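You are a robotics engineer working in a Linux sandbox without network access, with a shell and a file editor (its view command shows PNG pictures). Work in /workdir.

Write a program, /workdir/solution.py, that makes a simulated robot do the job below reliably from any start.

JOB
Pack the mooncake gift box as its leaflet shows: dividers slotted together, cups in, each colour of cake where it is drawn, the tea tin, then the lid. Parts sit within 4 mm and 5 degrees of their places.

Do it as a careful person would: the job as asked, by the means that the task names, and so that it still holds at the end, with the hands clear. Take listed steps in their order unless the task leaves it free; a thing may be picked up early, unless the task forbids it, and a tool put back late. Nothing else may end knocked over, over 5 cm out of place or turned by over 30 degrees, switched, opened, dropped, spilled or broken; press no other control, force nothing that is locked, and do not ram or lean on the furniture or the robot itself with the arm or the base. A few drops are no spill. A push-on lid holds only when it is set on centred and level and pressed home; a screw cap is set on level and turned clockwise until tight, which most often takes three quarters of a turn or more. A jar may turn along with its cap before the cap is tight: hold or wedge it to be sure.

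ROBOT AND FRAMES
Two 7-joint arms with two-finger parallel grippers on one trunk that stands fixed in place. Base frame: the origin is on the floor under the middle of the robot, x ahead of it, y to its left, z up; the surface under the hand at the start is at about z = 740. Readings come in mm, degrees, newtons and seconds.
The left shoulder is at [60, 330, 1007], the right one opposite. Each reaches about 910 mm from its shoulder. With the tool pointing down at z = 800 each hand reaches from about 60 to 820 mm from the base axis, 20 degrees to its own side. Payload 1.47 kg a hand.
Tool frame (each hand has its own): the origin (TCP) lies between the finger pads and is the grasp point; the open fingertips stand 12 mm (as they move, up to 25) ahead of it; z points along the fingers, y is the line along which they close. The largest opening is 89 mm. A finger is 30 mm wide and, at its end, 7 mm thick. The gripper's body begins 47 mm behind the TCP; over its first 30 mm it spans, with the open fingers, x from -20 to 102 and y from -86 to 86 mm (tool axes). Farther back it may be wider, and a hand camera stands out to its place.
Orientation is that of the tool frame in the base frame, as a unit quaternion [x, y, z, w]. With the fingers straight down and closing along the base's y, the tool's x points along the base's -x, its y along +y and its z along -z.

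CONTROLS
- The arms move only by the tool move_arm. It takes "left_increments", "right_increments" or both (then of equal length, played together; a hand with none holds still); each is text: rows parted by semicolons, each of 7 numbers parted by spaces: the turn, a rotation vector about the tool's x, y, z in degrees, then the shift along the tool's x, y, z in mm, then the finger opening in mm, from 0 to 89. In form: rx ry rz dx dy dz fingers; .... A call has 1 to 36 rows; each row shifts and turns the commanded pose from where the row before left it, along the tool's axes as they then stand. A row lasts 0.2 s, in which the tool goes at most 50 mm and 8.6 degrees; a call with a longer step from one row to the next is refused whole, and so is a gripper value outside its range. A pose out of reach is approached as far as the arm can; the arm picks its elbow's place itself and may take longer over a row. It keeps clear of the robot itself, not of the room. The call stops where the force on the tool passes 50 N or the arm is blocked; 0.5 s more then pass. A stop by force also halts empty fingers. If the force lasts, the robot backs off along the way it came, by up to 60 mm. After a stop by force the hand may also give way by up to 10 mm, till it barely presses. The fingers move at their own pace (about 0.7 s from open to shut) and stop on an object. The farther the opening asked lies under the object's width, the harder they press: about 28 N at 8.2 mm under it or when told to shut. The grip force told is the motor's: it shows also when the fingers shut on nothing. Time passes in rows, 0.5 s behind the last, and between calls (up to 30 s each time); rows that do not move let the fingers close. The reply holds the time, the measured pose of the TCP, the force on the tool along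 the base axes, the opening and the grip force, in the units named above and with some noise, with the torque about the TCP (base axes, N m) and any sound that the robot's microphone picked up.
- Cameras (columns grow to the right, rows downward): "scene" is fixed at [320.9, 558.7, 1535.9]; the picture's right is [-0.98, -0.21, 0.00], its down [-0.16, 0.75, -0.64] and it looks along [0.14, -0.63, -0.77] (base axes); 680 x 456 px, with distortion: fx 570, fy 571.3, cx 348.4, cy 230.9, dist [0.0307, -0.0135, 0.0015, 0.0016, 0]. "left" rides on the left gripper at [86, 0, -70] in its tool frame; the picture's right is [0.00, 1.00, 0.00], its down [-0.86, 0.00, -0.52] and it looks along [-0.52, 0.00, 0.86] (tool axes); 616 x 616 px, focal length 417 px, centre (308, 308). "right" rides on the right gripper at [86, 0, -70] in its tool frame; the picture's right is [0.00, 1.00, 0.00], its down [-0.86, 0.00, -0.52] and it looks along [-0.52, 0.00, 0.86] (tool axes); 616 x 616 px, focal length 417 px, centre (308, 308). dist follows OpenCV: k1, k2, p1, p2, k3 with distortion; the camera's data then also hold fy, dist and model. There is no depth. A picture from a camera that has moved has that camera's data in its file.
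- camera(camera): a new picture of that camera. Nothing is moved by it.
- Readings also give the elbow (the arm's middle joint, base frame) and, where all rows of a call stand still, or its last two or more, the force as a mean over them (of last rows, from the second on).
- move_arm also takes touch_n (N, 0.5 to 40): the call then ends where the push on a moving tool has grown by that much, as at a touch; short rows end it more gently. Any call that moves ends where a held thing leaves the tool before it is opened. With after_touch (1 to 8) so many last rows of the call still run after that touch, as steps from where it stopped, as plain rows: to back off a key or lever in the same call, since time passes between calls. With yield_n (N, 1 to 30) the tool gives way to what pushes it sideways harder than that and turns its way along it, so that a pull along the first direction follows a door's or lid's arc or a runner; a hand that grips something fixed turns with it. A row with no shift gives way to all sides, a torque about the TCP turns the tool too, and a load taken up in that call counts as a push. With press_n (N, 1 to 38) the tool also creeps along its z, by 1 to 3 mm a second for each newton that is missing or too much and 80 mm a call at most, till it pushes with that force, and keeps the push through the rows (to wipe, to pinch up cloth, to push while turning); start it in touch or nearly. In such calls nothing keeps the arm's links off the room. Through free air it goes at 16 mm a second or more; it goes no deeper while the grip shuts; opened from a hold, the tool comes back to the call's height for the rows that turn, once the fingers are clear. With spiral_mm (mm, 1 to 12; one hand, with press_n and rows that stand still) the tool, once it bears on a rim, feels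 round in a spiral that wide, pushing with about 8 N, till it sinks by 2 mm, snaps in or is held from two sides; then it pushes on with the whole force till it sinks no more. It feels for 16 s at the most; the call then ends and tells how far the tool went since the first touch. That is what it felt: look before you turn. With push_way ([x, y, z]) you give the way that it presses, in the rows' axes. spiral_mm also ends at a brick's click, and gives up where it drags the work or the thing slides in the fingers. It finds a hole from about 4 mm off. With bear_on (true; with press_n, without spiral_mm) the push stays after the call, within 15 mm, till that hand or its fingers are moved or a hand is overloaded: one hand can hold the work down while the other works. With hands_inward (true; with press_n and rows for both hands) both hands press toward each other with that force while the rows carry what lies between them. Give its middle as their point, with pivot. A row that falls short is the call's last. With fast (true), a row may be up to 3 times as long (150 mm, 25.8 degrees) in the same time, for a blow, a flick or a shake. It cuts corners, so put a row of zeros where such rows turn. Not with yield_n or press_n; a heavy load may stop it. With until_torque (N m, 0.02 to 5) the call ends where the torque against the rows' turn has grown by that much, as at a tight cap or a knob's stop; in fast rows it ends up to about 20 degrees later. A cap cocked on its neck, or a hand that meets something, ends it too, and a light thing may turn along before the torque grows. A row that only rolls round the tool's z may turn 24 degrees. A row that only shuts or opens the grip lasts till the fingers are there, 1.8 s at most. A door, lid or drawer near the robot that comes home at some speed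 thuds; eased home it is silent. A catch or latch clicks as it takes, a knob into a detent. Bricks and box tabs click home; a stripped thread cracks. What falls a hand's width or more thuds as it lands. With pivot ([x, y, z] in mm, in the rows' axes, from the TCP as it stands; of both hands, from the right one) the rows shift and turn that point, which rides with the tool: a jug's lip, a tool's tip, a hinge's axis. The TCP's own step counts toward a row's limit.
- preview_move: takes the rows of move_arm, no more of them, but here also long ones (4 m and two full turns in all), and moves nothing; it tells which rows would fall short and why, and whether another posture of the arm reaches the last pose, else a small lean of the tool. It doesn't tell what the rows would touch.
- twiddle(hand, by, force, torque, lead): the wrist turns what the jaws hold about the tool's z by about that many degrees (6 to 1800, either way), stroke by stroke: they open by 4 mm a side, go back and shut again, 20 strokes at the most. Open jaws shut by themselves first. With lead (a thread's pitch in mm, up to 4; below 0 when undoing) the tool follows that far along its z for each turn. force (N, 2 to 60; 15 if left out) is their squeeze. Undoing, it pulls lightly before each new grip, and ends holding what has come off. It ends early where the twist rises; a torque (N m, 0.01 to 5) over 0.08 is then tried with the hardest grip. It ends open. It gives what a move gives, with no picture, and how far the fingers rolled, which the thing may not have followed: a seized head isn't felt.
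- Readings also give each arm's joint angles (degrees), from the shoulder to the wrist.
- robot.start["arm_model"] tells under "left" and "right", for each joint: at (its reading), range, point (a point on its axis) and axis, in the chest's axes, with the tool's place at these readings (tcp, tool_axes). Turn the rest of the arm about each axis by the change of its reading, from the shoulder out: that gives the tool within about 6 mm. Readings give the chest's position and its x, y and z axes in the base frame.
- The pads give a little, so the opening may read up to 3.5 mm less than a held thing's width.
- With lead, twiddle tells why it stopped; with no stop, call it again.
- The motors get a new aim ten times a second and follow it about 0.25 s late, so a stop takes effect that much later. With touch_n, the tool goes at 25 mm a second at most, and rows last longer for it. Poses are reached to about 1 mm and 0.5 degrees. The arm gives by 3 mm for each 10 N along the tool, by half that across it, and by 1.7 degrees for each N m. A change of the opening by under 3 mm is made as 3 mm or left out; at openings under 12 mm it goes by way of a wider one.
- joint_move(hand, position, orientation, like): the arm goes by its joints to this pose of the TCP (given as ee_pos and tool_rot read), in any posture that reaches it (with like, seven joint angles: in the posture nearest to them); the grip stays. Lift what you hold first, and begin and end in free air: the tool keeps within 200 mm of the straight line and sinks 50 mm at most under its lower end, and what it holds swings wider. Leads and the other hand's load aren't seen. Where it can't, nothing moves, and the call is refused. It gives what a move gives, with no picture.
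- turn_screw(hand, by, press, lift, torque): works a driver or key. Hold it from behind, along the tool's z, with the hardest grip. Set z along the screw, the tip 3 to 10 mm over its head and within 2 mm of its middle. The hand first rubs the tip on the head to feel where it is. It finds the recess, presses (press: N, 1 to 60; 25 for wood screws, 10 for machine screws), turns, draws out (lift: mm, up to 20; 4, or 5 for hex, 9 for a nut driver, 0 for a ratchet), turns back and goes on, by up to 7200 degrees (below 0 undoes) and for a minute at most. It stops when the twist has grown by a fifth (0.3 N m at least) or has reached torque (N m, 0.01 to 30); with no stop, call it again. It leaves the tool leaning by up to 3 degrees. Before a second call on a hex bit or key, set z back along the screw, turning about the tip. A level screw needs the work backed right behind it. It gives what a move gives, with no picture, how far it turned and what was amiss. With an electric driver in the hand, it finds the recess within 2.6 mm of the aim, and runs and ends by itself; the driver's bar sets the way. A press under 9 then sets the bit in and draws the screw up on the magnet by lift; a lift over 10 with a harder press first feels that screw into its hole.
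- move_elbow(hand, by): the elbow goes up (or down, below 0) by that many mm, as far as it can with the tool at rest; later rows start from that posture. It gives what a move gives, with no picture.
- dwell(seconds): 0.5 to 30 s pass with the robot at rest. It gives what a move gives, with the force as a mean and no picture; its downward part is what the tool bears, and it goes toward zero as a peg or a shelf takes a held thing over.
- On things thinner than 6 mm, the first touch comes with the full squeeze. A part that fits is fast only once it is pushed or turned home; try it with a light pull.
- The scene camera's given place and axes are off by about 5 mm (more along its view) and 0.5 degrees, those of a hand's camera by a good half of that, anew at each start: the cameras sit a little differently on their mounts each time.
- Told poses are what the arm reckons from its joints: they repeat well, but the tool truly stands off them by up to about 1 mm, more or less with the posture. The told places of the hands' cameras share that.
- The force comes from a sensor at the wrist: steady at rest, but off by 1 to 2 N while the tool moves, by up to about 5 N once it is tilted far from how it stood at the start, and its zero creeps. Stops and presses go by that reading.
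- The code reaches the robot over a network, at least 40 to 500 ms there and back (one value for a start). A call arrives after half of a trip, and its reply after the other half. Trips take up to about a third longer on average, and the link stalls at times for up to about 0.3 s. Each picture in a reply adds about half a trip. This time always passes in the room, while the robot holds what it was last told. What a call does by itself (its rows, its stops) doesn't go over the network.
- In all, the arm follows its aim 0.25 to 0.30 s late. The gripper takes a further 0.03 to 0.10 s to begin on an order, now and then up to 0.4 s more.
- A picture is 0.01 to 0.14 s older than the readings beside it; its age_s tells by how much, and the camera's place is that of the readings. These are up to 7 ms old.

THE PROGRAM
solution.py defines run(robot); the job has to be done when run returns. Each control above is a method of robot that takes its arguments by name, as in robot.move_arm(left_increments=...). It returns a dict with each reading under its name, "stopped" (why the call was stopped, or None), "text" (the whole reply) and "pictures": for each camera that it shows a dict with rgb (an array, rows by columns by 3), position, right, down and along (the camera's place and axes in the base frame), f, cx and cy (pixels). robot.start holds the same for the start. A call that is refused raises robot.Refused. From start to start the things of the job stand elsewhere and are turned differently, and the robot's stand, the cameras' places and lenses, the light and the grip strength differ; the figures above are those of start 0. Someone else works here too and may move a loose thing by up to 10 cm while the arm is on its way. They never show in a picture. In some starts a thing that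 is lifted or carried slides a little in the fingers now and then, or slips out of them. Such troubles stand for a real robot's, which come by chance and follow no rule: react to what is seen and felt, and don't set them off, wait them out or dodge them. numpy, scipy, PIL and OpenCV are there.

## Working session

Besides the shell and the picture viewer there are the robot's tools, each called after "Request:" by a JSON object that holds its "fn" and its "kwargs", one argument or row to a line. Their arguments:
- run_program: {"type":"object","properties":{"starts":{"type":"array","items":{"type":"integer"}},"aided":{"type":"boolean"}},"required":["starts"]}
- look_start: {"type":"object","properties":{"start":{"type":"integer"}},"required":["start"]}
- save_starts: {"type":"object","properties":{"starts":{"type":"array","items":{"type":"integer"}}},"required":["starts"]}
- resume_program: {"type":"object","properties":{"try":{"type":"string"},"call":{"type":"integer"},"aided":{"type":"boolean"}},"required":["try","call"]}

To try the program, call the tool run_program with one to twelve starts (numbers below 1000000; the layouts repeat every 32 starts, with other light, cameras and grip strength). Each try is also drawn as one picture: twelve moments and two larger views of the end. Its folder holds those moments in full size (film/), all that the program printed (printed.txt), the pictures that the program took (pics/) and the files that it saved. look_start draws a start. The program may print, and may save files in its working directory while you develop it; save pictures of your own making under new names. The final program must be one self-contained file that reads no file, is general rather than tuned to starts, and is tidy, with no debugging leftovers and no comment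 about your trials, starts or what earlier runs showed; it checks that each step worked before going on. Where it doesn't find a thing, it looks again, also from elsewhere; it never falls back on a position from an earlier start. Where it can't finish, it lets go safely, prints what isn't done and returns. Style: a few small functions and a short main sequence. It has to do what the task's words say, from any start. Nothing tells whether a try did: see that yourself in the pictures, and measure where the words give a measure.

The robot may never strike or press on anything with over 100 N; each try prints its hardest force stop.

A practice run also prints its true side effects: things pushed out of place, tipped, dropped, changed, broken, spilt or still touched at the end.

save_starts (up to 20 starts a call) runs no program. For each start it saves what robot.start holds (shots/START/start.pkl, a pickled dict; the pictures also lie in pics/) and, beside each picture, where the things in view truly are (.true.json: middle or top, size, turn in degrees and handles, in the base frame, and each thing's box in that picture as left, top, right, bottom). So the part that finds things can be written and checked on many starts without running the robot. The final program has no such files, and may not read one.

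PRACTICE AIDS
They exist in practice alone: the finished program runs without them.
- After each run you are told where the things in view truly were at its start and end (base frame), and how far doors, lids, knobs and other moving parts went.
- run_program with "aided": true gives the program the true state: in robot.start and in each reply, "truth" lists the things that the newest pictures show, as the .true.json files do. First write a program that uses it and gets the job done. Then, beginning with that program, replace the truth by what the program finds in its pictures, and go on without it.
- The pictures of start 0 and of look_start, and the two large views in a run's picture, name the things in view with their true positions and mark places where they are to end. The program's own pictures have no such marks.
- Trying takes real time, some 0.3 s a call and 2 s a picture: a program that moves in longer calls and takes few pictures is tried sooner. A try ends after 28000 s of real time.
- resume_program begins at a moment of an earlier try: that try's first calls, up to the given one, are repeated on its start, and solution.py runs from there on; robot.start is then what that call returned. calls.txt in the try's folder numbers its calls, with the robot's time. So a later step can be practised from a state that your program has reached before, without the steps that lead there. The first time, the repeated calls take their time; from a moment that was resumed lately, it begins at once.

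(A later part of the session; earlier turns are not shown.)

```bash
cd /workdir && cat core2.py
```

```text
class Bench:
    """What is known of the things on the table."""

    def __init__(self):
        self.board, self.box = Thing('board', BOARD, 'wood'), Thing('box', BOX, 'red')
        self.parts = parts_in_order()

    def others(self, thing=None):
        things = [] if thing in (self.board, self.box) else [self.box] + self.parts
        return [t for t in things if t is not thing and t.pose is not None]

    def goal(self, part):
        return self.box.pose @ part.goal

    def in_place(self, part, tolerance):
        miss, symmetry = inv(self.goal(part)) @ part.pose, part.kind.symmetry
        tilt, yaw = tilt_and_yaw(miss)
        twist = min(yaw % symmetry, -yaw % symmetry) * (symmetry >= 90)
        return max(norm(miss[:3, 3]), norm(tilt) - 1, twist - 1) < tolerance

    def rest_height(self, thing, point):
        """Height of the thing's middle if it stands level at this point."""
        if thing.goal is not None and self.box.covers(point):
            return self.goal(thing)[2, 3]
        on_board = thing is not self.board and self.board.covers(point, 15)
        return TABLE + on_board * BOARD.size[2] + thing.half[2]

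    def best_fit(self, thing, guess, views):
        """Fits the thing as standing level and, for a part, as leaning or raised; level is preferred."""
        point, spin = guess[:3, 3], 20 * (thing.kind.symmetry >= 90)
        screens = [t for t in self.others(thing) if t.kind in (BOX, LONG, SHORT) and t.distance(point) < 60]
        level = shift(*point[:2], self.rest_height(thing, point)) @ turn(z=tilt_and_yaw(guess)[1])
        slides = (0, -13, 13, -26, 26) if thing.kind in (LONG, SHORT) and not self.box.covers(point) else (0,)
        best = max((fit(thing, level @ shift(x), views, (10, 10, 0, 0, 0, spin), screens) for x in slides),
                   key=lambda f: f.score)
        if thing.goal is None:
            return best
        leans = ((25, 0), (-25, 0), (0, 25), (0, -25)) if thing.small else ()
        loose = max((fit(thing, start, views, (10, 10, 10, 12, 12, spin), screens)
                     for start in [guess] + [level @ turn(*lean) for lean in leans]), key=lambda f: f.score)
        return loose if loose.score > 1.2 * best.score else best

    def put(self, thing, pose):
        thing.pose = pose @ turn(z=180) if thing.kind in (BOX, LID) and pose[0, 0] < 0 else pose
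        thing.last = pose[:3, 3]
        for part in self.parts:
            if part.packed:
                part.pose = self.goal(part)

    def track(self, thing, views):
        """Measures a thing anew near where it is thought to be; True if it is there."""
        found = self.best_fit(thing, thing.pose, views)
        there = found.score > .35 and (found.newest > .22 or len(views) > 2)
        if there:
            self.put(thing, found.pose)
        return there

    def search(self, thing, views):
        """Seeks a thing all over the board and around where it was last; its pose is None if it isn't found."""
        def allowed(points):
            taken = [t.covers(points, 12) for t in self.others(thing) if not (thing.small and (t is self.box or t.packed))]
            near = norm(points - thing.last, axis=-1) < 140
            return thing is self.board or (self.board.covers(points, 30) | near) & ~np.any(taken, axis=0)
        height = TABLE + thing.half[2] + BOARD.size[2] * (thing is not self.board)
        fits = [self.best_fit(thing, guess, views) for guess in islice(candidates(thing, views, height, allowed), 5)]
        fits = [f for f in fits if f.score > .35 and all(t.distance(f.pose[:3, 3]) > 0 for t in self.others(thing))]
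        if fits:
            self.put(thing, max(fits, key=lambda f: f.score).pose)

    def update(self, things, views):
        """Confirms the things that are where they were, and seeks the others."""
        lost = [t for t in things if t.pose is None or not self.track(t, views)]
        for thing in lost:
            thing.pose = None
        for thing in lost:
            self.search(thing, views)

    def clearance(self, points, part=None, back=240):
        """How near a hand's points come to the things, the table, and the leaflet that leans behind the box."""
        x, y, z = apply(inv(self.box.pose), points).T
        room = min(points[:, 2].min() - TABLE, np.maximum(back + .7 * (z + 36) - x, -310 - y).min())
        low = points[points[:, 2] < TABLE + 110]
        for thing in self.others(part):
            near = low[norm(low - thing.pose[:3, 3], axis=1) < norm(thing.half) + 10]
            room = min(room, thing.distance(near).min(initial=10))
        return room

    def free_spots(self, part):
        """Level poses on the board with room around them, nearest first."""
        points = apply(self.board.pose, grid(np.arange(-135, 136, 27), np.arange(-330, 91, 28), [6 + part.half[2]]))
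        points = points[~np.any([t.covers(points, 44) for t in self.others(part)], axis=0)]
        return [shift(*p) for p in sorted(points, key=lambda p: norm(p - part.pose[:3, 3]))]


# ---------------------------------------------------------------- planning

Plan = namedtuple('Plan', 'cost arm gap hold start end')


def way_up(pose, hold):
    """The tool's poses as it lifts a part: along the part's own axis, then straight up."""
    clear = pose @ shift(z=22) @ hold
    return clear, shift(z=55) @ clear


def holds(part, lean):
    """Poses of the tool in the part's frame; a leaning fingertip's corner stays above the part's base."""
    for (along, depth, spin), sign in product(part.kind.holds, {np.sign(lean), -np.sign(lean)}):
        depth = min(depth, part.kind.size[2] - 5 - 15 * np.sin(np.radians(lean)))
        yield depth, (turn(z=spin) @ shift(along, 0, part.half[2] - depth) @ turn(y=sign * lean) @ DOWN
                      @ shift(z=-tip(part.kind.gaps[1])))


def stances(bench, arms, part, pose, hold, gap, margin):
    """The turns of a part's pose at which an arm can come down with this hold, and the room it has."""
    points, back = hand_points(gap), max(240, (inv(bench.box.pose) @ pose)[0, 3] + 30)
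    for spin in np.arange(0, 360, part.kind.symmetry):
        turned = pose @ turn(z=spin)
        way = turned @ hold, turned @ shift(z=10) @ hold, *way_up(turned, hold)
        able = [arm for arm in arms if all(map(arm.reaches, way))]
        if able:
            room = bench.clearance(np.vstack([apply(stop, points) for stop in way]), part, back)
            if room > margin:
                yield from ((arm, turned, min(room - margin, 4)) for arm in able)


def plan_move(bench, arms, part, start, end):
    """The best way for one arm to take a part from start to end, leaning as little as it can; or None."""
    come_in, _, let_go = part.kind.gaps
    gap, margin = (let_go, -1) if bench.box.covers(start[:3, 3]) else (come_in, 2)
    for lean in (0, 7, 15, 22, 30, 38, 45):
        plans = []
        for depth, hold in holds(part, lean):
            ends = list(stances(bench, arms, part, end @ shift(z=part.kind.fall), hold, let_go, .5))
            starts = stances(bench, arms, part, start, hold, gap, margin) if ends else ()
            for arm, a, room in starts:
                cost = arm.effort(arm.pose, a @ hold) + 2 * arm.parked - room - depth / 5
                plans += [Plan(cost + arm.effort(a @ hold, b @ hold) / 2 - 3 * room, arm, gap, hold, a, b)
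                          for other, b, room in ends if other is arm]
        if plans:
            return min(plans, key=lambda plan: plan.cost)


def plan_step(bench, arms, part):
    """A move to the part's place or, if no one hold serves both ends, to a spot where it is taken anew."""
    goal = bench.goal(part)
    plan = plan_move(bench, arms, part, part.pose, goal)
    for spot in bench.free_spots(part) if part.small and not plan else ():
        plan = plan_move(bench, arms, part, spot, goal) and plan_move(bench, arms, part, part.pose, spot)
        if plan:
            break
    if not plan:
        raise Trouble(f'no hand can get at the {part.name}')
    return plan


def viewpoint(bench, arm, thing, near):
    """A pose, turned much like the one named near, from which the arm's camera looks down on all of the thing."""
    offset = shift(-55, -45, -125) if thing.small else shift(65, -50, -200)
    over = shift(*thing.pose[:3, 3]) @ turn(z=tilt_and_yaw(near @ DOWN)[1])
    for away, lean in sorted(product(range(-180, 180, 20), (0, 15, -15, 30, -30)), key=lambda c: abs(c[0]) + 3 * abs(c[1])):
        pose = over @ turn(z=away) @ turn(y=lean) @ DOWN @ offset
        if arm.reaches(pose) and bench.clearance(apply(pose, hand_points(89))) > 9:
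            return pose
    raise Trouble(f'the {thing.name} is out of reach')
```

```bash
cd /workdir && cat core3.py; cat tail.py; cat mk.sh; cat ed.py; cat lg.py; cat rp.py; ls
```

```text
# ---------------------------------------------------------------- the job

NUDGES = ((0, 0), (1.3, 0), (-1.3, 0), (0, 1.6), (0, -1.6), (2.6, 0), (-2.6, 0),
          (1.6, 1.8), (-1.6, -1.8), (1.6, -1.8), (-1.6, 1.8))


class Packer:
    def __init__(self, robot):
        self.arms, self.bench = [Arm(robot, 'left'), Arm(robot, 'right')], Bench()

    def views(self, arm, poses):
        """Pictures from these poses, with the other arm out of the way."""
        self.arms[arm is self.arms[0]].park()
        views = []
        for pose in poses:
            arm.travel(pose, gap=89)
            views.append(arm.look())
        return views

    def survey(self, attempt):
        """Looks the table over, at each attempt from other places, and finds what isn't packed yet."""
        bench, views = self.bench, []
        x, z = ((580, 350), (510, 380), (620, 290))[attempt % 3]
        for arm, ys in zip(self.arms, ((200, 430), (-250, -480))):
            arm.park()
            views += self.views(arm, [shift(x, y, TABLE + z) @ turn(z=-90 * arm.sign) @ DOWN for y in ys])
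        for thing in (bench.board, bench.box) if bench.board.pose is None else (bench.box,):
            bench.update([thing], views)
            if thing.pose is None:
                raise Trouble(f'the {thing.name} was not found')
        for arm in self.arms[::-1]:
            if arm.doubt:
                self.calibrate(arm)
        bench.update([p for p in bench.parts[-1:] + bench.parts[:-1] if not p.packed], views)

    def calibrate(self, arm):
        """Finds how the camera sits on its mount, from three looks at the box."""
        box = self.bench.box
        poses = [viewpoint(self.bench, arm, box, box.pose @ turn(z=180 + a * arm.sign) @ DOWN) for a in (90, 0, -90)]
        found = fit(box, box.pose, self.views(arm, poses), (10, 10, 0, 0, 0, 5, 3, 3, 3, .3, .3, .3))
        if found.score < .5:
            raise Trouble('the box is not where it was')
        box.pose, arm.mount, arm.doubt = found.pose, found.mount, 0

    def measure(self, arm, thing, poses):
        if not self.bench.track(thing, self.views(arm, poses)):
            raise Trouble(f'the {thing.name} is not where it was thought to be')

    def approach(self, part):
        """Measures a part from close by until the hand stands above it as the plan asks."""
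        plan = plan_step(self.bench, self.arms, part)
        for _ in range(3):
            arm, above = plan.arm, way_up(plan.start, plan.hold)[1]
            self.measure(arm, part, [viewpoint(self.bench, arm, part, above), above])
            plan = plan_step(self.bench, self.arms, part)
            if plan.arm is arm and arm.effort(above, way_up(plan.start, plan.hold)[1]) < .3:
                return plan
        raise Trouble(f'found no steady way to take the {part.name}')

    def come_down(self, part, plan):
        arm, (clear, above) = plan.arm, way_up(plan.start, plan.hold)
        arm.travel(above, gap=plan.gap)
        if not (arm.move(clear, plan.start @ plan.hold, step=5, touch_n=4) and arm.settle(plan.start @ plan.hold)):
            arm.move(clear, above)
            raise Trouble(f'the hand met something on its way to the {part.name}')

    def holding(self, arm, part):
        """As far as the readings tell; they don't show a cup, which is held from inside."""
        return part.kind is CUP or arm.reply[arm.side + '_grasp_force'] > 1.2 < arm.reply[arm.side + '_finger_gap']

    def line_up(self, part, plan):
        """Looks how the part sits in the fingers and where the box is now; gives the tool's last pose."""
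        arm, box = plan.arm, self.bench.box
        view, end = arm.look(), plan.end
        held = fit(part, arm.pose @ inv(plan.hold), [view], part.kind.play)
        if held.score < .3:
            raise Trouble(f'the {part.name} is not in the hand as it should be')
        if box.covers(end[:3, 3]) and part.kind is not LID:
            in_box = inv(box.pose) @ end
            if not self.bench.track(box, [view]):
                raise Trouble('the box is not where it was')
            end = box.pose @ in_box
        return end, inv(held.pose) @ arm.pose

    def lower(self, arm, part, end, hold):
        """Lowers a part by feel; a long one that catches on an edge is tried a little to the side."""
        entry = shift(z=self.bench.box.pose[2, 3] + 30 + part.half[2] - end[2, 3])
        for nudge in NUDGES[:1 if part.small else None]:
            down = end @ shift(*nudge) @ hold
            arm.settle(entry @ down, step=10)
            if arm.move(down, step=2.5, touch_n=3) or arm.pose[2, 3] < down[2, 3] + 7:
                return
        raise Trouble(f'the {part.name} does not go down')

    def carry(self, part, plan):
        """Moves a part; if that goes wrong while it is held, it is put back."""
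        arm, (_, shut, let_go) = plan.arm, part.kind.gaps
        arm.grip(shut)
        try:
            if not self.holding(arm, part):
                raise Trouble(f'the fingers missed the {part.name}')
            arm.move(*way_up(plan.start, plan.hold), step=10)
            arm.travel(way_up(plan.end, plan.hold)[1], step=25)
            end, hold = self.line_up(part, plan)
            self.lower(arm, part, end, hold)
            part.pose = end
        except Trouble as trouble:
            if self.holding(arm, part) and 'left the tool' not in str(trouble):
                arm.travel(way_up(plan.start, plan.hold)[1], step=25)
                arm.move(way_up(plan.start, plan.hold)[0], plan.start @ plan.hold, step=2.5, touch_n=3)
            raise
        finally:
            arm.grip(let_go)
            arm.move(*way_up(arm.aim @ inv(plan.hold), plan.hold), step=15)

    def transfer(self, part):
        """One move of a part, and a look at where it ended."""
        plan = self.approach(part)
        self.come_down(part, plan)
        self.carry(part, plan)
        arm = plan.arm
        self.measure(arm, part, [arm.aim, viewpoint(self.bench, arm, part, arm.aim)])

    def pack(self, part):
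        """Works on a part until it is seen in its place; after any trouble the table is looked over anew."""
        unsure = part.pose is None
        for attempt in range(8):
            try:
                if unsure:
                    self.survey(attempt)
                if part.pose is None:
                    raise Trouble(f'the {part.name} was not found')
                if not self.bench.in_place(part, 2.5):
                    self.transfer(part)
                part.packed, unsure = self.bench.in_place(part, 2.5 if attempt < 2 else 4), False
            except Trouble as trouble:
                print(f'{part.name}: {trouble}')
                unsure = True
            if part.packed:
                part.pose = self.bench.goal(part)
                break
        return part.packed


def run(robot):
    packer = Packer(robot)
    if not all(packer.pack(part) for part in packer.bench.parts):
        print('Not done:', ', '.join(part.name for part in packer.bench.parts if not part.packed))
    for arm in packer.arms:
        arm.park()


# ================================================================ development logging (not part of the final file)
import pickle, sys, time, traceback
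np.set_printoptions(suppress=True, precision=1, linewidth=220)
LOG, REC, STATE = open('log.txt', 'w'), [], dict(truth=[], t=0, pics=0, calls=0)
NAMES = {BOX.size: 'mooncake box', LID.size: 'mooncake box lid', LONG.size: 'long divider', SHORT.size: 'short divider',
         CUP.size: 'cake cup', CAKE.size: 'mooncake', TIN.size: 'tea tin'}


def log(*a):
    LOG.write(f"[{STATE['calls']} p{STATE['pics'] + 2} {STATE['t']:.0f}s] " + ' '.join(map(str, a)) + '\n')
    LOG.flush()


def versus(thing, pose):
    tilt, yaw = tilt_and_yaw(pose)
    text = f'{pose[:3, 3]} tilt {norm(tilt):.0f}'
    same = [t for t in STATE['truth'] if t['name'] == NAMES.get(thing.kind.size)]
    if same:
        p = (pose @ shift(z=12.5 * (thing.kind is LID)))[:3, 3]
        t = min(same, key=lambda t: norm(p - t['centre']))
        text += f" ERR {p - t['centre']} truetilt {t['tilt']}" + (f" dyaw {(yaw - t['yaw'] + 45) % 90 - 45:.1f}" if thing.kind.symmetry >= 90 else '')
    return text


class Spy:
    def __init__(self, robot):
        self.robot, self.start, self.Refused = robot, robot.start, robot.Refused
        self.keep('start', {}, robot.start)

    def keep(self, name, args, r):
        REC.append((name, args, {**r, 'pictures': {c: {k: v for k, v in p.items() if k != 'rgb'} for c, p in r.get('pictures', {}).items()}}))

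    def __getattr__(self, name):
        def call(**args):
            STATE['calls'] += 1
            r = getattr(self.robot, name)(**args)
            STATE['t'] = r.get('t', STATE['t'])
            self.keep(name, args, r)
            if name == 'camera':
                STATE['pics'] += 1
                STATE['truth'] = r.get('truth') or []
            if r.get('stopped'):
                side = 'left' if 'left_increments' in args else 'right'
                log('   stop:', r['stopped'], r[side + '_ee_pos'], r[side + '_contact_force'])
            return r
        return call


def wrap(owner, name, after):
    old = getattr(owner, name) if owner else globals()[name]

    def new(*a, **k):
        r = old(*a, **k)
        after(r, *a, **k)
        return r
    setattr(owner, name, new) if owner else globals().__setitem__(name, new)


def fitted(r, thing, guess, views, spread, screens=()):
    if spread is thing.kind.play:
        d = inv(guess) @ r.pose
        log(f'  held {thing.name} {r.score:.2f} moved', d[:3, 3], angles(d), versus(thing, r.pose), '| guess', versus(thing, guess))
    if len(spread) == 12:
        log(f'  calib {r.score:.2f}', r.mount[:3, 3], angles(r.mount), versus(thing, r.pose))


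def noted(self, *a):
    Exception.__init__(self, *a)
    log('TROUBLE', *a)


Trouble.__init__ = noted
wrap(None, 'fit', fitted)
wrap(Bench, 'best_fit', lambda r, *a: STATE.update(fit=r))
wrap(Bench, 'track', lambda r, b, t, v: log(f"  track {t.name} {r} {STATE['fit'].score:.2f}/{STATE['fit'].newest:.2f}", versus(t, STATE['fit'].pose),
                                            *(['togoal', (inv(b.goal(t)) @ t.pose)[:3, 3]] if t.goal is not None and b.box.covers(t.pose[:3, 3]) else [])))
wrap(Bench, 'search', lambda r, b, t, v: log(f'  search {t.name}', 'NOT FOUND' if t.pose is None else t.pose[:3, 3], '' if t.pose is None else f'{norm(tilt_and_yaw(t.pose)[0]):.0f}'))
wrap(Packer, 'approach', lambda p, s, t: log(f'PLAN {t.name} {p.arm.side} lean {norm(tilt_and_yaw(p.hold @ DOWN)[0]):.0f}', np.array(p.arm.posture(p.start @ p.hold)), np.array(p.arm.posture(p.end @ p.hold)), 'to', p.end[:3, 3]))
wrap(Arm, 'grip', lambda r, a, g: log(f'  grip {g}:', a.reply[a.side + '_finger_gap'], a.reply[a.side + '_grasp_force'], a.pose[:3, 3], a.reply[a.side + '_contact_force'], a.reply[a.side + '_joint angles']))
wrap(Packer, 'pack', lambda r, s, t: log('PACKED' if r else 'GAVE UP', t.name))
real_run = run


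def run(robot):
    t0 = time.process_time()
    try:
        real_run(Spy(robot))
    except BaseException:
        log(traceback.format_exc())
        print(traceback.format_exc()[-600:])
    finally:
        log('END cpu', time.process_time() - t0)
        pickle.dump(REC, open('rec.pkl', 'wb'))
cd /workdir; cat core.py core2.py core3.py > final.py; cat final.py tail.py > solution.py; python3 -m py_compile solution.py && wc -l final.py
def edit(f,*pairs):
    s=open(f).read()
    for a,b in zip(pairs[::2],pairs[1::2]):
        assert s.count(a)==1,(s.count(a),a)
        s=s.replace(a,b)
    open(f,'w').write(s)
import sys,re
f,a,b=sys.argv[1],int(sys.argv[2]),int(sys.argv[3])
prev=None
for l in open(f'runs/{f}/log.txt'):
    m=re.match(r'\[(\d+) p(\d+) (\d+)s\] (.*)',l)
    if not m: print(l.rstrip()); continue
    c=int(m[1]); t=m[4]
    if not a<=c<=b: continue
    if len(sys.argv)>4 and not re.search(sys.argv[4],t): continue
    key=(m[1],m[2])
    if 'track' in t and key==prev and 'True' in t and 'togoal' not in t and 'box' not in t: continue
    if 'track' in t: prev=key
    t=re.sub(r'stopped in (row \d+) \(\w+ hand\): the force on the tool changed by as much as was asked[^\[]*',r'touch \1 ',t)
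    t=re.sub(r'(grip .*\]) \[[^\[]*\]$',r'\1',t); t=t.replace('cup for the ','cup/').replace('truetilt','tt'); t=re.sub(r'\| guess \[[^\]]*\] tilt \d+','| g',t)
    t=re.sub(r'\s+',' ',t).replace('[ ','[').replace(' ]',']')
    print(m[1],'p'+m[2],t[:200])
"""Rebuilds the views of a recorded run."""
import pickle,glob,sys,time,re
exec(open('core.py').read()+open('core2.py').read()+open('core3.py').read())
from mont import mont
np.set_printoptions(suppress=True,precision=1,linewidth=200)
class FA:
    def __init__(s,side): s.side=side; s.mount=np.eye(4); s.doubt=0.; s.greys=[]
def tpose(r,side):
    P=shift(*r[side+'_ee_pos']); P[:3,:3]=Rotation.from_quat(r[side+'_tool_rot']).as_matrix(); return P
class Run:
    def __init__(s,name):
        s.name=name; s.rec=pickle.load(open(f'runs/{name}/rec.pkl','rb')); s.A={k:FA(k) for k in ('left','right')}; s.pics={}; s.cache={}
        n=2; last=s.rec[0][2]
        for i,(nm,a,r) in enumerate(s.rec):
            if nm=='camera': n+=1; s.pics[n]=(i,a['camera'],r,last)
            else: last=r
        s.files=sorted(glob.glob(f'runs/{name}/pics/*.png'))
        s.log=open(f'runs/{name}/log.txt').read()
        for side,ns in (('left',(3,4)),('right',(5,6))):
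            for n in ns: s.view(n)
        for m in re.finditer(r'p(\d+) \d+s\]   calib \S+ \[(.*?)\] \[(.*?)\]',s.log):
            s.A[s.pics[int(m[1])][1]].mount=shift(*map(float,m[2].split()))@turn(*map(float,m[3].split()))
        T=[t for n in (3,4,5,6,7,8,9) for t in s.pics[n][2].get('truth') or [] if t['name']=='mooncake box']
        if T:
            B=shift(*T[0]['centre'])@turn(z=T[0]['yaw']+90)
            for a in s.A.values():
                ns=[n for n in range(7,13) if s.pics[n][1]==a.side]; a.mount=np.eye(4); a.doubt=6
                a.mount=fit(Thing('b',BOX,'red'),B,[s.view(n) for n in ns],(10,10,0,0,0,5,3,3,3,.3,.3,.3)).mount; a.doubt=0
    def view(s,n):
        if n not in s.cache:
            i,side,r,last=s.pics[n]; a=s.A[side]; a.pose=tpose(last,side); a.reply=last
            rgb=cv2.imread(s.files[n])[...,::-1]
            v=View({**r['pictures'][side],'rgb':rgb},a); v.raw=rgb; v.tool=a.pose; v.truth=r.get('truth'); v.gap=last[side+'_finger_gap']
            if len(s.cache)>14: s.cache.pop(next(iter(s.cache)))
            s.cache[n]=v
        return s.cache[n]
def draw(v,thing,pose,reach=None,screens=(),gamma=.6):
    im=np.uint8(255*(v.raw[...,::-1]/255.)**gamma).copy()
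    im[(v.free>0)!=(cv2.erode(v.free,np.ones((3,3)))>0)]=(255,0,255)
    if thing is not None:
        e=edges(thing,pose,v,np.eye(4),reach or 10,screens)
        for p,q,t,w in zip(v.project(apply(pose,e.points)),e.pixels,e.trust,e.weight):
            cv2.circle(im,tuple(np.int32(p*16)),24,(0,255,255) if w else (128,128,128),-1,16,4)
            if t>.05: cv2.circle(im,tuple(np.int32(q*16)),24,(0,int(100+155*t),0),-1,16,4)
    return im
def tp(t,kind=None): return shift(*t['centre'])@turn(z=t['yaw'])
__pycache__
b1.py
b2.py
b3.py
b4.py
col0.py
col1.py
core.py
core2.py
core2_v1.py
core3.py
core_v1.py
data0.py
ds.py
ed.py
final.py
leaf0.py
lg.py
lib0.py
mk.sh
mont.py
motion0.py
o1.txt
o2.txt
o3.txt
o4.txt
pics
rp.py
runs
shots
solution.py
start0
t1.py
t10.py
t2.py
t3.py
t4.py
t5.py
t6.py
t7.py
t8.py
t9.py
tab.py
tab2.py
tail.py
v1.py
v2.py
v3.py
v4.py
vision0.py
vision1.py
```

View /workdir/start0/pics/000_scene.png

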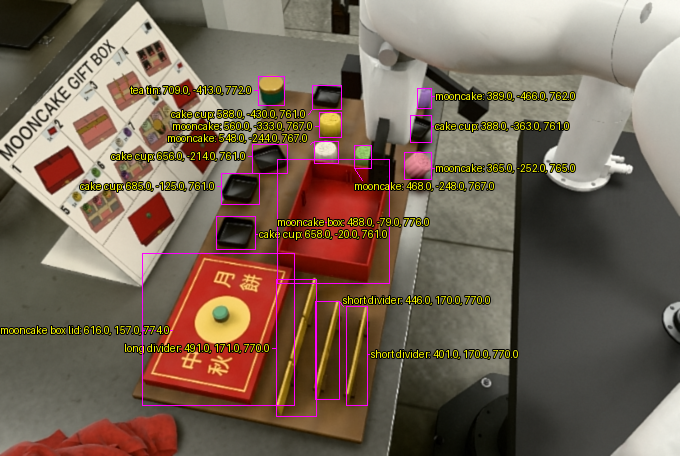

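```bash
cd /workdir && ls runs; ls runs/011*; cat b4.py; cat b3.py; cat b2.py; cat mont.py; cat t8.py
```

```text
002_start1
004_start0
005_start0
006_start0
007_start0
008_start0
009_start11
009_start13
009_start23
009_start4
009_start5
009_start6
010_start0
010_start1
010_start11
010_start2
011_start0
011_start1
011_start11
011_start2
runs/011_start0:
calls.txt
film
film.png
log.txt
pics
printed.txt
rec.pkl
solution.py

runs/011_start1:
calls.txt
film
film.png
log.txt
pics
printed.txt
rec.pkl
solution.py

runs/011_start11:
calls.txt
film
film.png
log.txt
pics
printed.txt
rec.pkl
solution.py

runs/011_start2:
calls.txt
film
film.png
log.txt
pics
printed.txt
rec.pkl
solution.py
"""Whole first survey against the truth."""
from b1 import *
NM={id(LONG):'long divider',id(SHORT):'short divider',id(CUP):'cake cup',id(CAKE):'mooncake',id(TIN):'tea tin',id(LID):'mooncake box lid',id(BOX):'mooncake box'}
if len(sys.argv)>1 and sys.argv[1].endswith('.py'): exec(open(sys.argv.pop(1)).read())
ob=Bench.best_fit
def bf(s,*a):
    r=ob(s,*a); LOG.append(r); return r
Bench.best_fit=bf
for name in sys.argv[1:]:
    if name.startswith('009'):
        import ds; s,D,T,A=ds.load(f'runs/{name}/data.pkl'); V=[]
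        for d in D[:4]:
            a=A[d['side']]; a.pose=d['tool']; a.reply={a.side+'_finger_gap':d['gap']}; V.append(View(d['pic'],a))
    else:
        R=Run(name); V=[R.view(n) for n in (3,4,5,6)]; T=truth(V+[R.view(7)])
    B=Bench(); txt=[]; t0=time.time()
    for th in [B.board,B.box]+B.parts[-1:]+B.parts[:-1]:
        LOG=[]; B.search(th,V)
        if th.pose is None: txt.append(f'{th.name} MISSING {[round(f.score,2) for f in LOG]}'); continue
        if th is B.board: continue
        t=min([t for t in T if t['name']==NM[id(th.kind)]],key=lambda t:norm(t['centre']-th.pose[:3,3])); d=th.pose[:3,3]-t['centre']+[0,0,12.5*(th.kind is LID)]
        sc=max(f.score for f in LOG); k=np.argmax([f.score for f in LOG])
        if norm(d)>4 or sc<.55 or (k>0 and th.kind not in (CUP,SHORT)): txt.append(f'{th.name} {d} s{sc:.2f} k{k} tt{t["tilt"]}')
    print(name,round(time.time()-t0),'; '.join(txt).replace('cup for the ','cup/'),flush=True)
"""Two-view tracking benchmark, by kind and place."""
from b1 import *
NM={id(LONG):'long divider',id(SHORT):'short divider',id(CUP):'cake cup',id(CAKE):'mooncake',id(TIN):'tea tin',id(LID):'mooncake box lid'}
if len(sys.argv)>1 and sys.argv[1].endswith('.py'): exec(open(sys.argv.pop(1)).read())
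pat=sys.argv.pop(1); out={}; rng=np.random.default_rng(0)
for name in sys.argv[1:]:
    R=Run(name); sv={n for ns in surveys(R) for n in ns}
    for m in re.finditer(r'p(\d+) \d+s\]   track (.*?) (True|False) \S+ \[(.*?)\]',R.log):
        n=int(m[1])
        if n in sv or m[2]=='box' or not re.search(pat,m[2]) or n==12: continue
        V=[R.view(n-1),R.view(n)]; T=truth(V); B=bench_from(R,T); th=[p for p in B.parts if p.name==m[2]][0]; est=np.array(m[4].split(),float)
        bt=[t for t in T if t['name']=='mooncake box']
        if bt: B.box.pose=shift(*bt[0]['centre'])@turn(z=bt[0]['yaw']+90)
        C=[t for t in T if t['name']==NM[id(th.kind)] and norm(t['centre']-est)<20]
        if not C: continue
        t=C[0]; c=np.array(t['centre'])-[0,0,12.5*(th.kind is LID)]
        if th.small:
            for p in B.parts[:3]: p.pose=B.goal(p)
        f=B.best_fit(th,shift(*c+rng.normal(0,[2,2,.5]))@turn(z=t['yaw']+90*(th.kind is LID)),V)
        key=('white' if 'white cake'==m[2] else NM[id(th.kind)])+(' in' if B.box.covers(c) else ' lean' if t['tilt']>5 else ' out')
        tl,yw=tilt_and_yaw(f.pose)
        out.setdefault(key,[]).append([norm((f.pose[:3,3]-c)[:2]),f.pose[2,3]-c[2],abs(norm(tl)-t['tilt']),abs((yw-t['yaw']+45)%90-45),f.score,f.newest,f'{name}:{n}'])
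for k,l in sorted(out.items()):
    a=np.array([x[:6] for x in l]); print('%-22s n=%3d xy %.2f/%.1f z %+.1f/%.1f tilt %.1f/%.0f yaw %.1f score %.2f/%.2f newest %.2f'%(k,len(a),a[:,0].mean(),a[:,0].max(),a[:,1].mean(),abs(a[:,1]).max(),a[:,2].mean(),a[:,2].max(),a[:,3].max(),a[:,4].mean(),a[:,4].min(),a[:,5].min()),l[a[:,0].argmax()][6],l[a[:,4].argmin()][6])
"""Box tracking at hover and calibration."""
from rp import *
out={}
for name in sys.argv[1:]:
    R=Run(name)
    for m in re.finditer(r'p(\d+) \d+s\]   held (?!lid)',R.log):
        v=R.view(int(m[1])); t=[t for t in v.truth if t['name']=='mooncake box']
        if not t: continue
        P=shift(*t[0]['centre'])@turn(z=t[0]['yaw']+90); b=Thing('b',BOX,'red')
        for k,sp in (('wide',(10,10,0,0,0,20)),('tight',(1,1,0,0,0,.4))):
            f=fit(b,P@shift(.7,-.7),[v],sp); out.setdefault(k,[]).append([*(f.pose-P)[:2,3],angles(inv(P)@f.pose)[2],f.score]+[max(fit(b,P@shift(*d),[v],sp).score for d in ((20,0),(0,20),(-20,0),(0,-20),(15,15)))])
np.set_printoptions(precision=2)
for k,a in out.items():
    a=np.array(a); print(k,len(a),'rms',np.sqrt((a[:,:3]**2).mean(0)),'max',abs(a[:,:3]).max(0),'score',np.percentile(a[:,3],[0,5,50]),'moved score',np.percentile(a[:,4],[50,90,100]))
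import cv2,numpy as np,sys,glob
def mont(files,out='pics/a.png',cols=3,size=None,crop=None):
    ims=[]
    for f in files:
        im=cv2.imread(f) if isinstance(f,str) else f
        if crop: im=im[crop[1]:crop[3],crop[0]:crop[2]]
        if size: im=cv2.resize(im,(size,int(size*im.shape[0]/im.shape[1])),interpolation=cv2.INTER_AREA if size<im.shape[1] else cv2.INTER_CUBIC)
        im=im.copy()
        if isinstance(f,str): cv2.putText(im,f.split('/')[-1][:-4],(4,14),0,.5,(255,255,0),1)
        ims.append(im)
    H=max(i.shape[0] for i in ims); W=max(i.shape[1] for i in ims)
    ims=[cv2.copyMakeBorder(i,0,H-i.shape[0],0,W-i.shape[1],0) for i in ims]
    while len(ims)%cols: ims.append(np.zeros_like(ims[0]))
    cv2.imwrite(out,np.vstack([np.hstack(ims[i:i+cols]) for i in range(0,len(ims),cols)]))
if __name__=='__main__':
    d=sys.argv[1]; cols=int(sys.argv[2]); size=int(sys.argv[3])
    fs=[sorted(glob.glob(f'{d}/pics/{int(n):03d}_*.png'))[0] for n in sys.argv[4:]] or sorted(glob.glob(f'{d}/pics/*.png'))[3:]
    mont(fs,cols=cols,size=size)
from ds import *
seen=set()
def world(s):
    T=things(s); B=Bench(); b=[t for t in T if t['name']=='mooncake box'][0]
    B.box.pose=shift(*b['centre'])@turn(z=b['yaw']+90); B.board.pose=B.box.pose@shift(55,0,-30)
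    pool={k:[t for t in T if t['name']==n] for k,n in ((id(LONG),'long divider'),(id(SHORT),'short divider'),(id(CUP),'cake cup'),(id(CAKE),'mooncake'),(id(TIN),'tea tin'),(id(LID),'mooncake box lid'))}
    rng=np.random.default_rng(s)
    for p in B.parts:
        L=pool[id(p.kind)]
        if not L: continue
        t=L.pop(rng.integers(len(L))); c=np.array(t['centre'],float)
        if p.kind is LID: p.pose=shift(*c[:2],761.5)@turn(z=t['yaw']+90); continue
        q=apply(inv(B.board.pose),c); d=np.abs(q[:2])-B.board.half[:2]; k=d.argmax(); o=np.zeros(3); o[k]=np.sign(q[k]); o=B.board.pose[:3,:3]@o
        p.pose=shift(*c)@turn(*np.cross([0,0,1],o)*t['tilt'])@turn(z=t['yaw'])
    return B
class R: pass
if __name__=='__main__':
  for s in range(int(sys.argv[1]),int(sys.argv[2])):
    r=R(); r.start=pickle.load(open(f'shots/{s}/start.pkl','rb')); arms=[Arm(r,'left'),Arm(r,'right')]
    for a in arms: a.pose=a.rest; a.parked=True
    B=world(s); out=[]; t0=time.time()
    for p in B.parts:
        if p.pose is None: out.append('?'); continue
        txt=''
        for k in range(3):
            try: pl=plan_step(B,arms,p)
            except Trouble: txt+='FAIL'+str(apply(inv(B.box.pose),p.pose[:3,3]).round())+str(p.pose[:3,3])+str(norm(tilt_and_yaw(p.pose)[0]).round()); break
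            lean=norm(tilt_and_yaw(pl.hold@DOWN)[0]); txt+=pl.arm.side[0].upper()+(f'{lean:.0f}' if lean>1 else '')
            try: viewpoint(B,pl.arm,p,pl.start@pl.hold)
            except Trouble: txt+='(noview)'
            for a in arms: a.pose=a.rest; a.parked=True
            pl.arm.pose=way_up(pl.end,pl.hold)[1]; pl.arm.parked=False; p.pose=pl.end@shift(z=-p.kind.fall)
            if norm(p.pose[:3,3]-B.goal(p)[:3,3])<1: break
            txt+='>'
        p.pose=B.goal(p); p.packed=True; out.append(txt)
    print(s,' '.join(out[:3]),'|',' '.join(out[3:8]),'|',' '.join(out[8:13]),'|',' '.join(out[13:]),round(time.time()-t0),flush=True)
```

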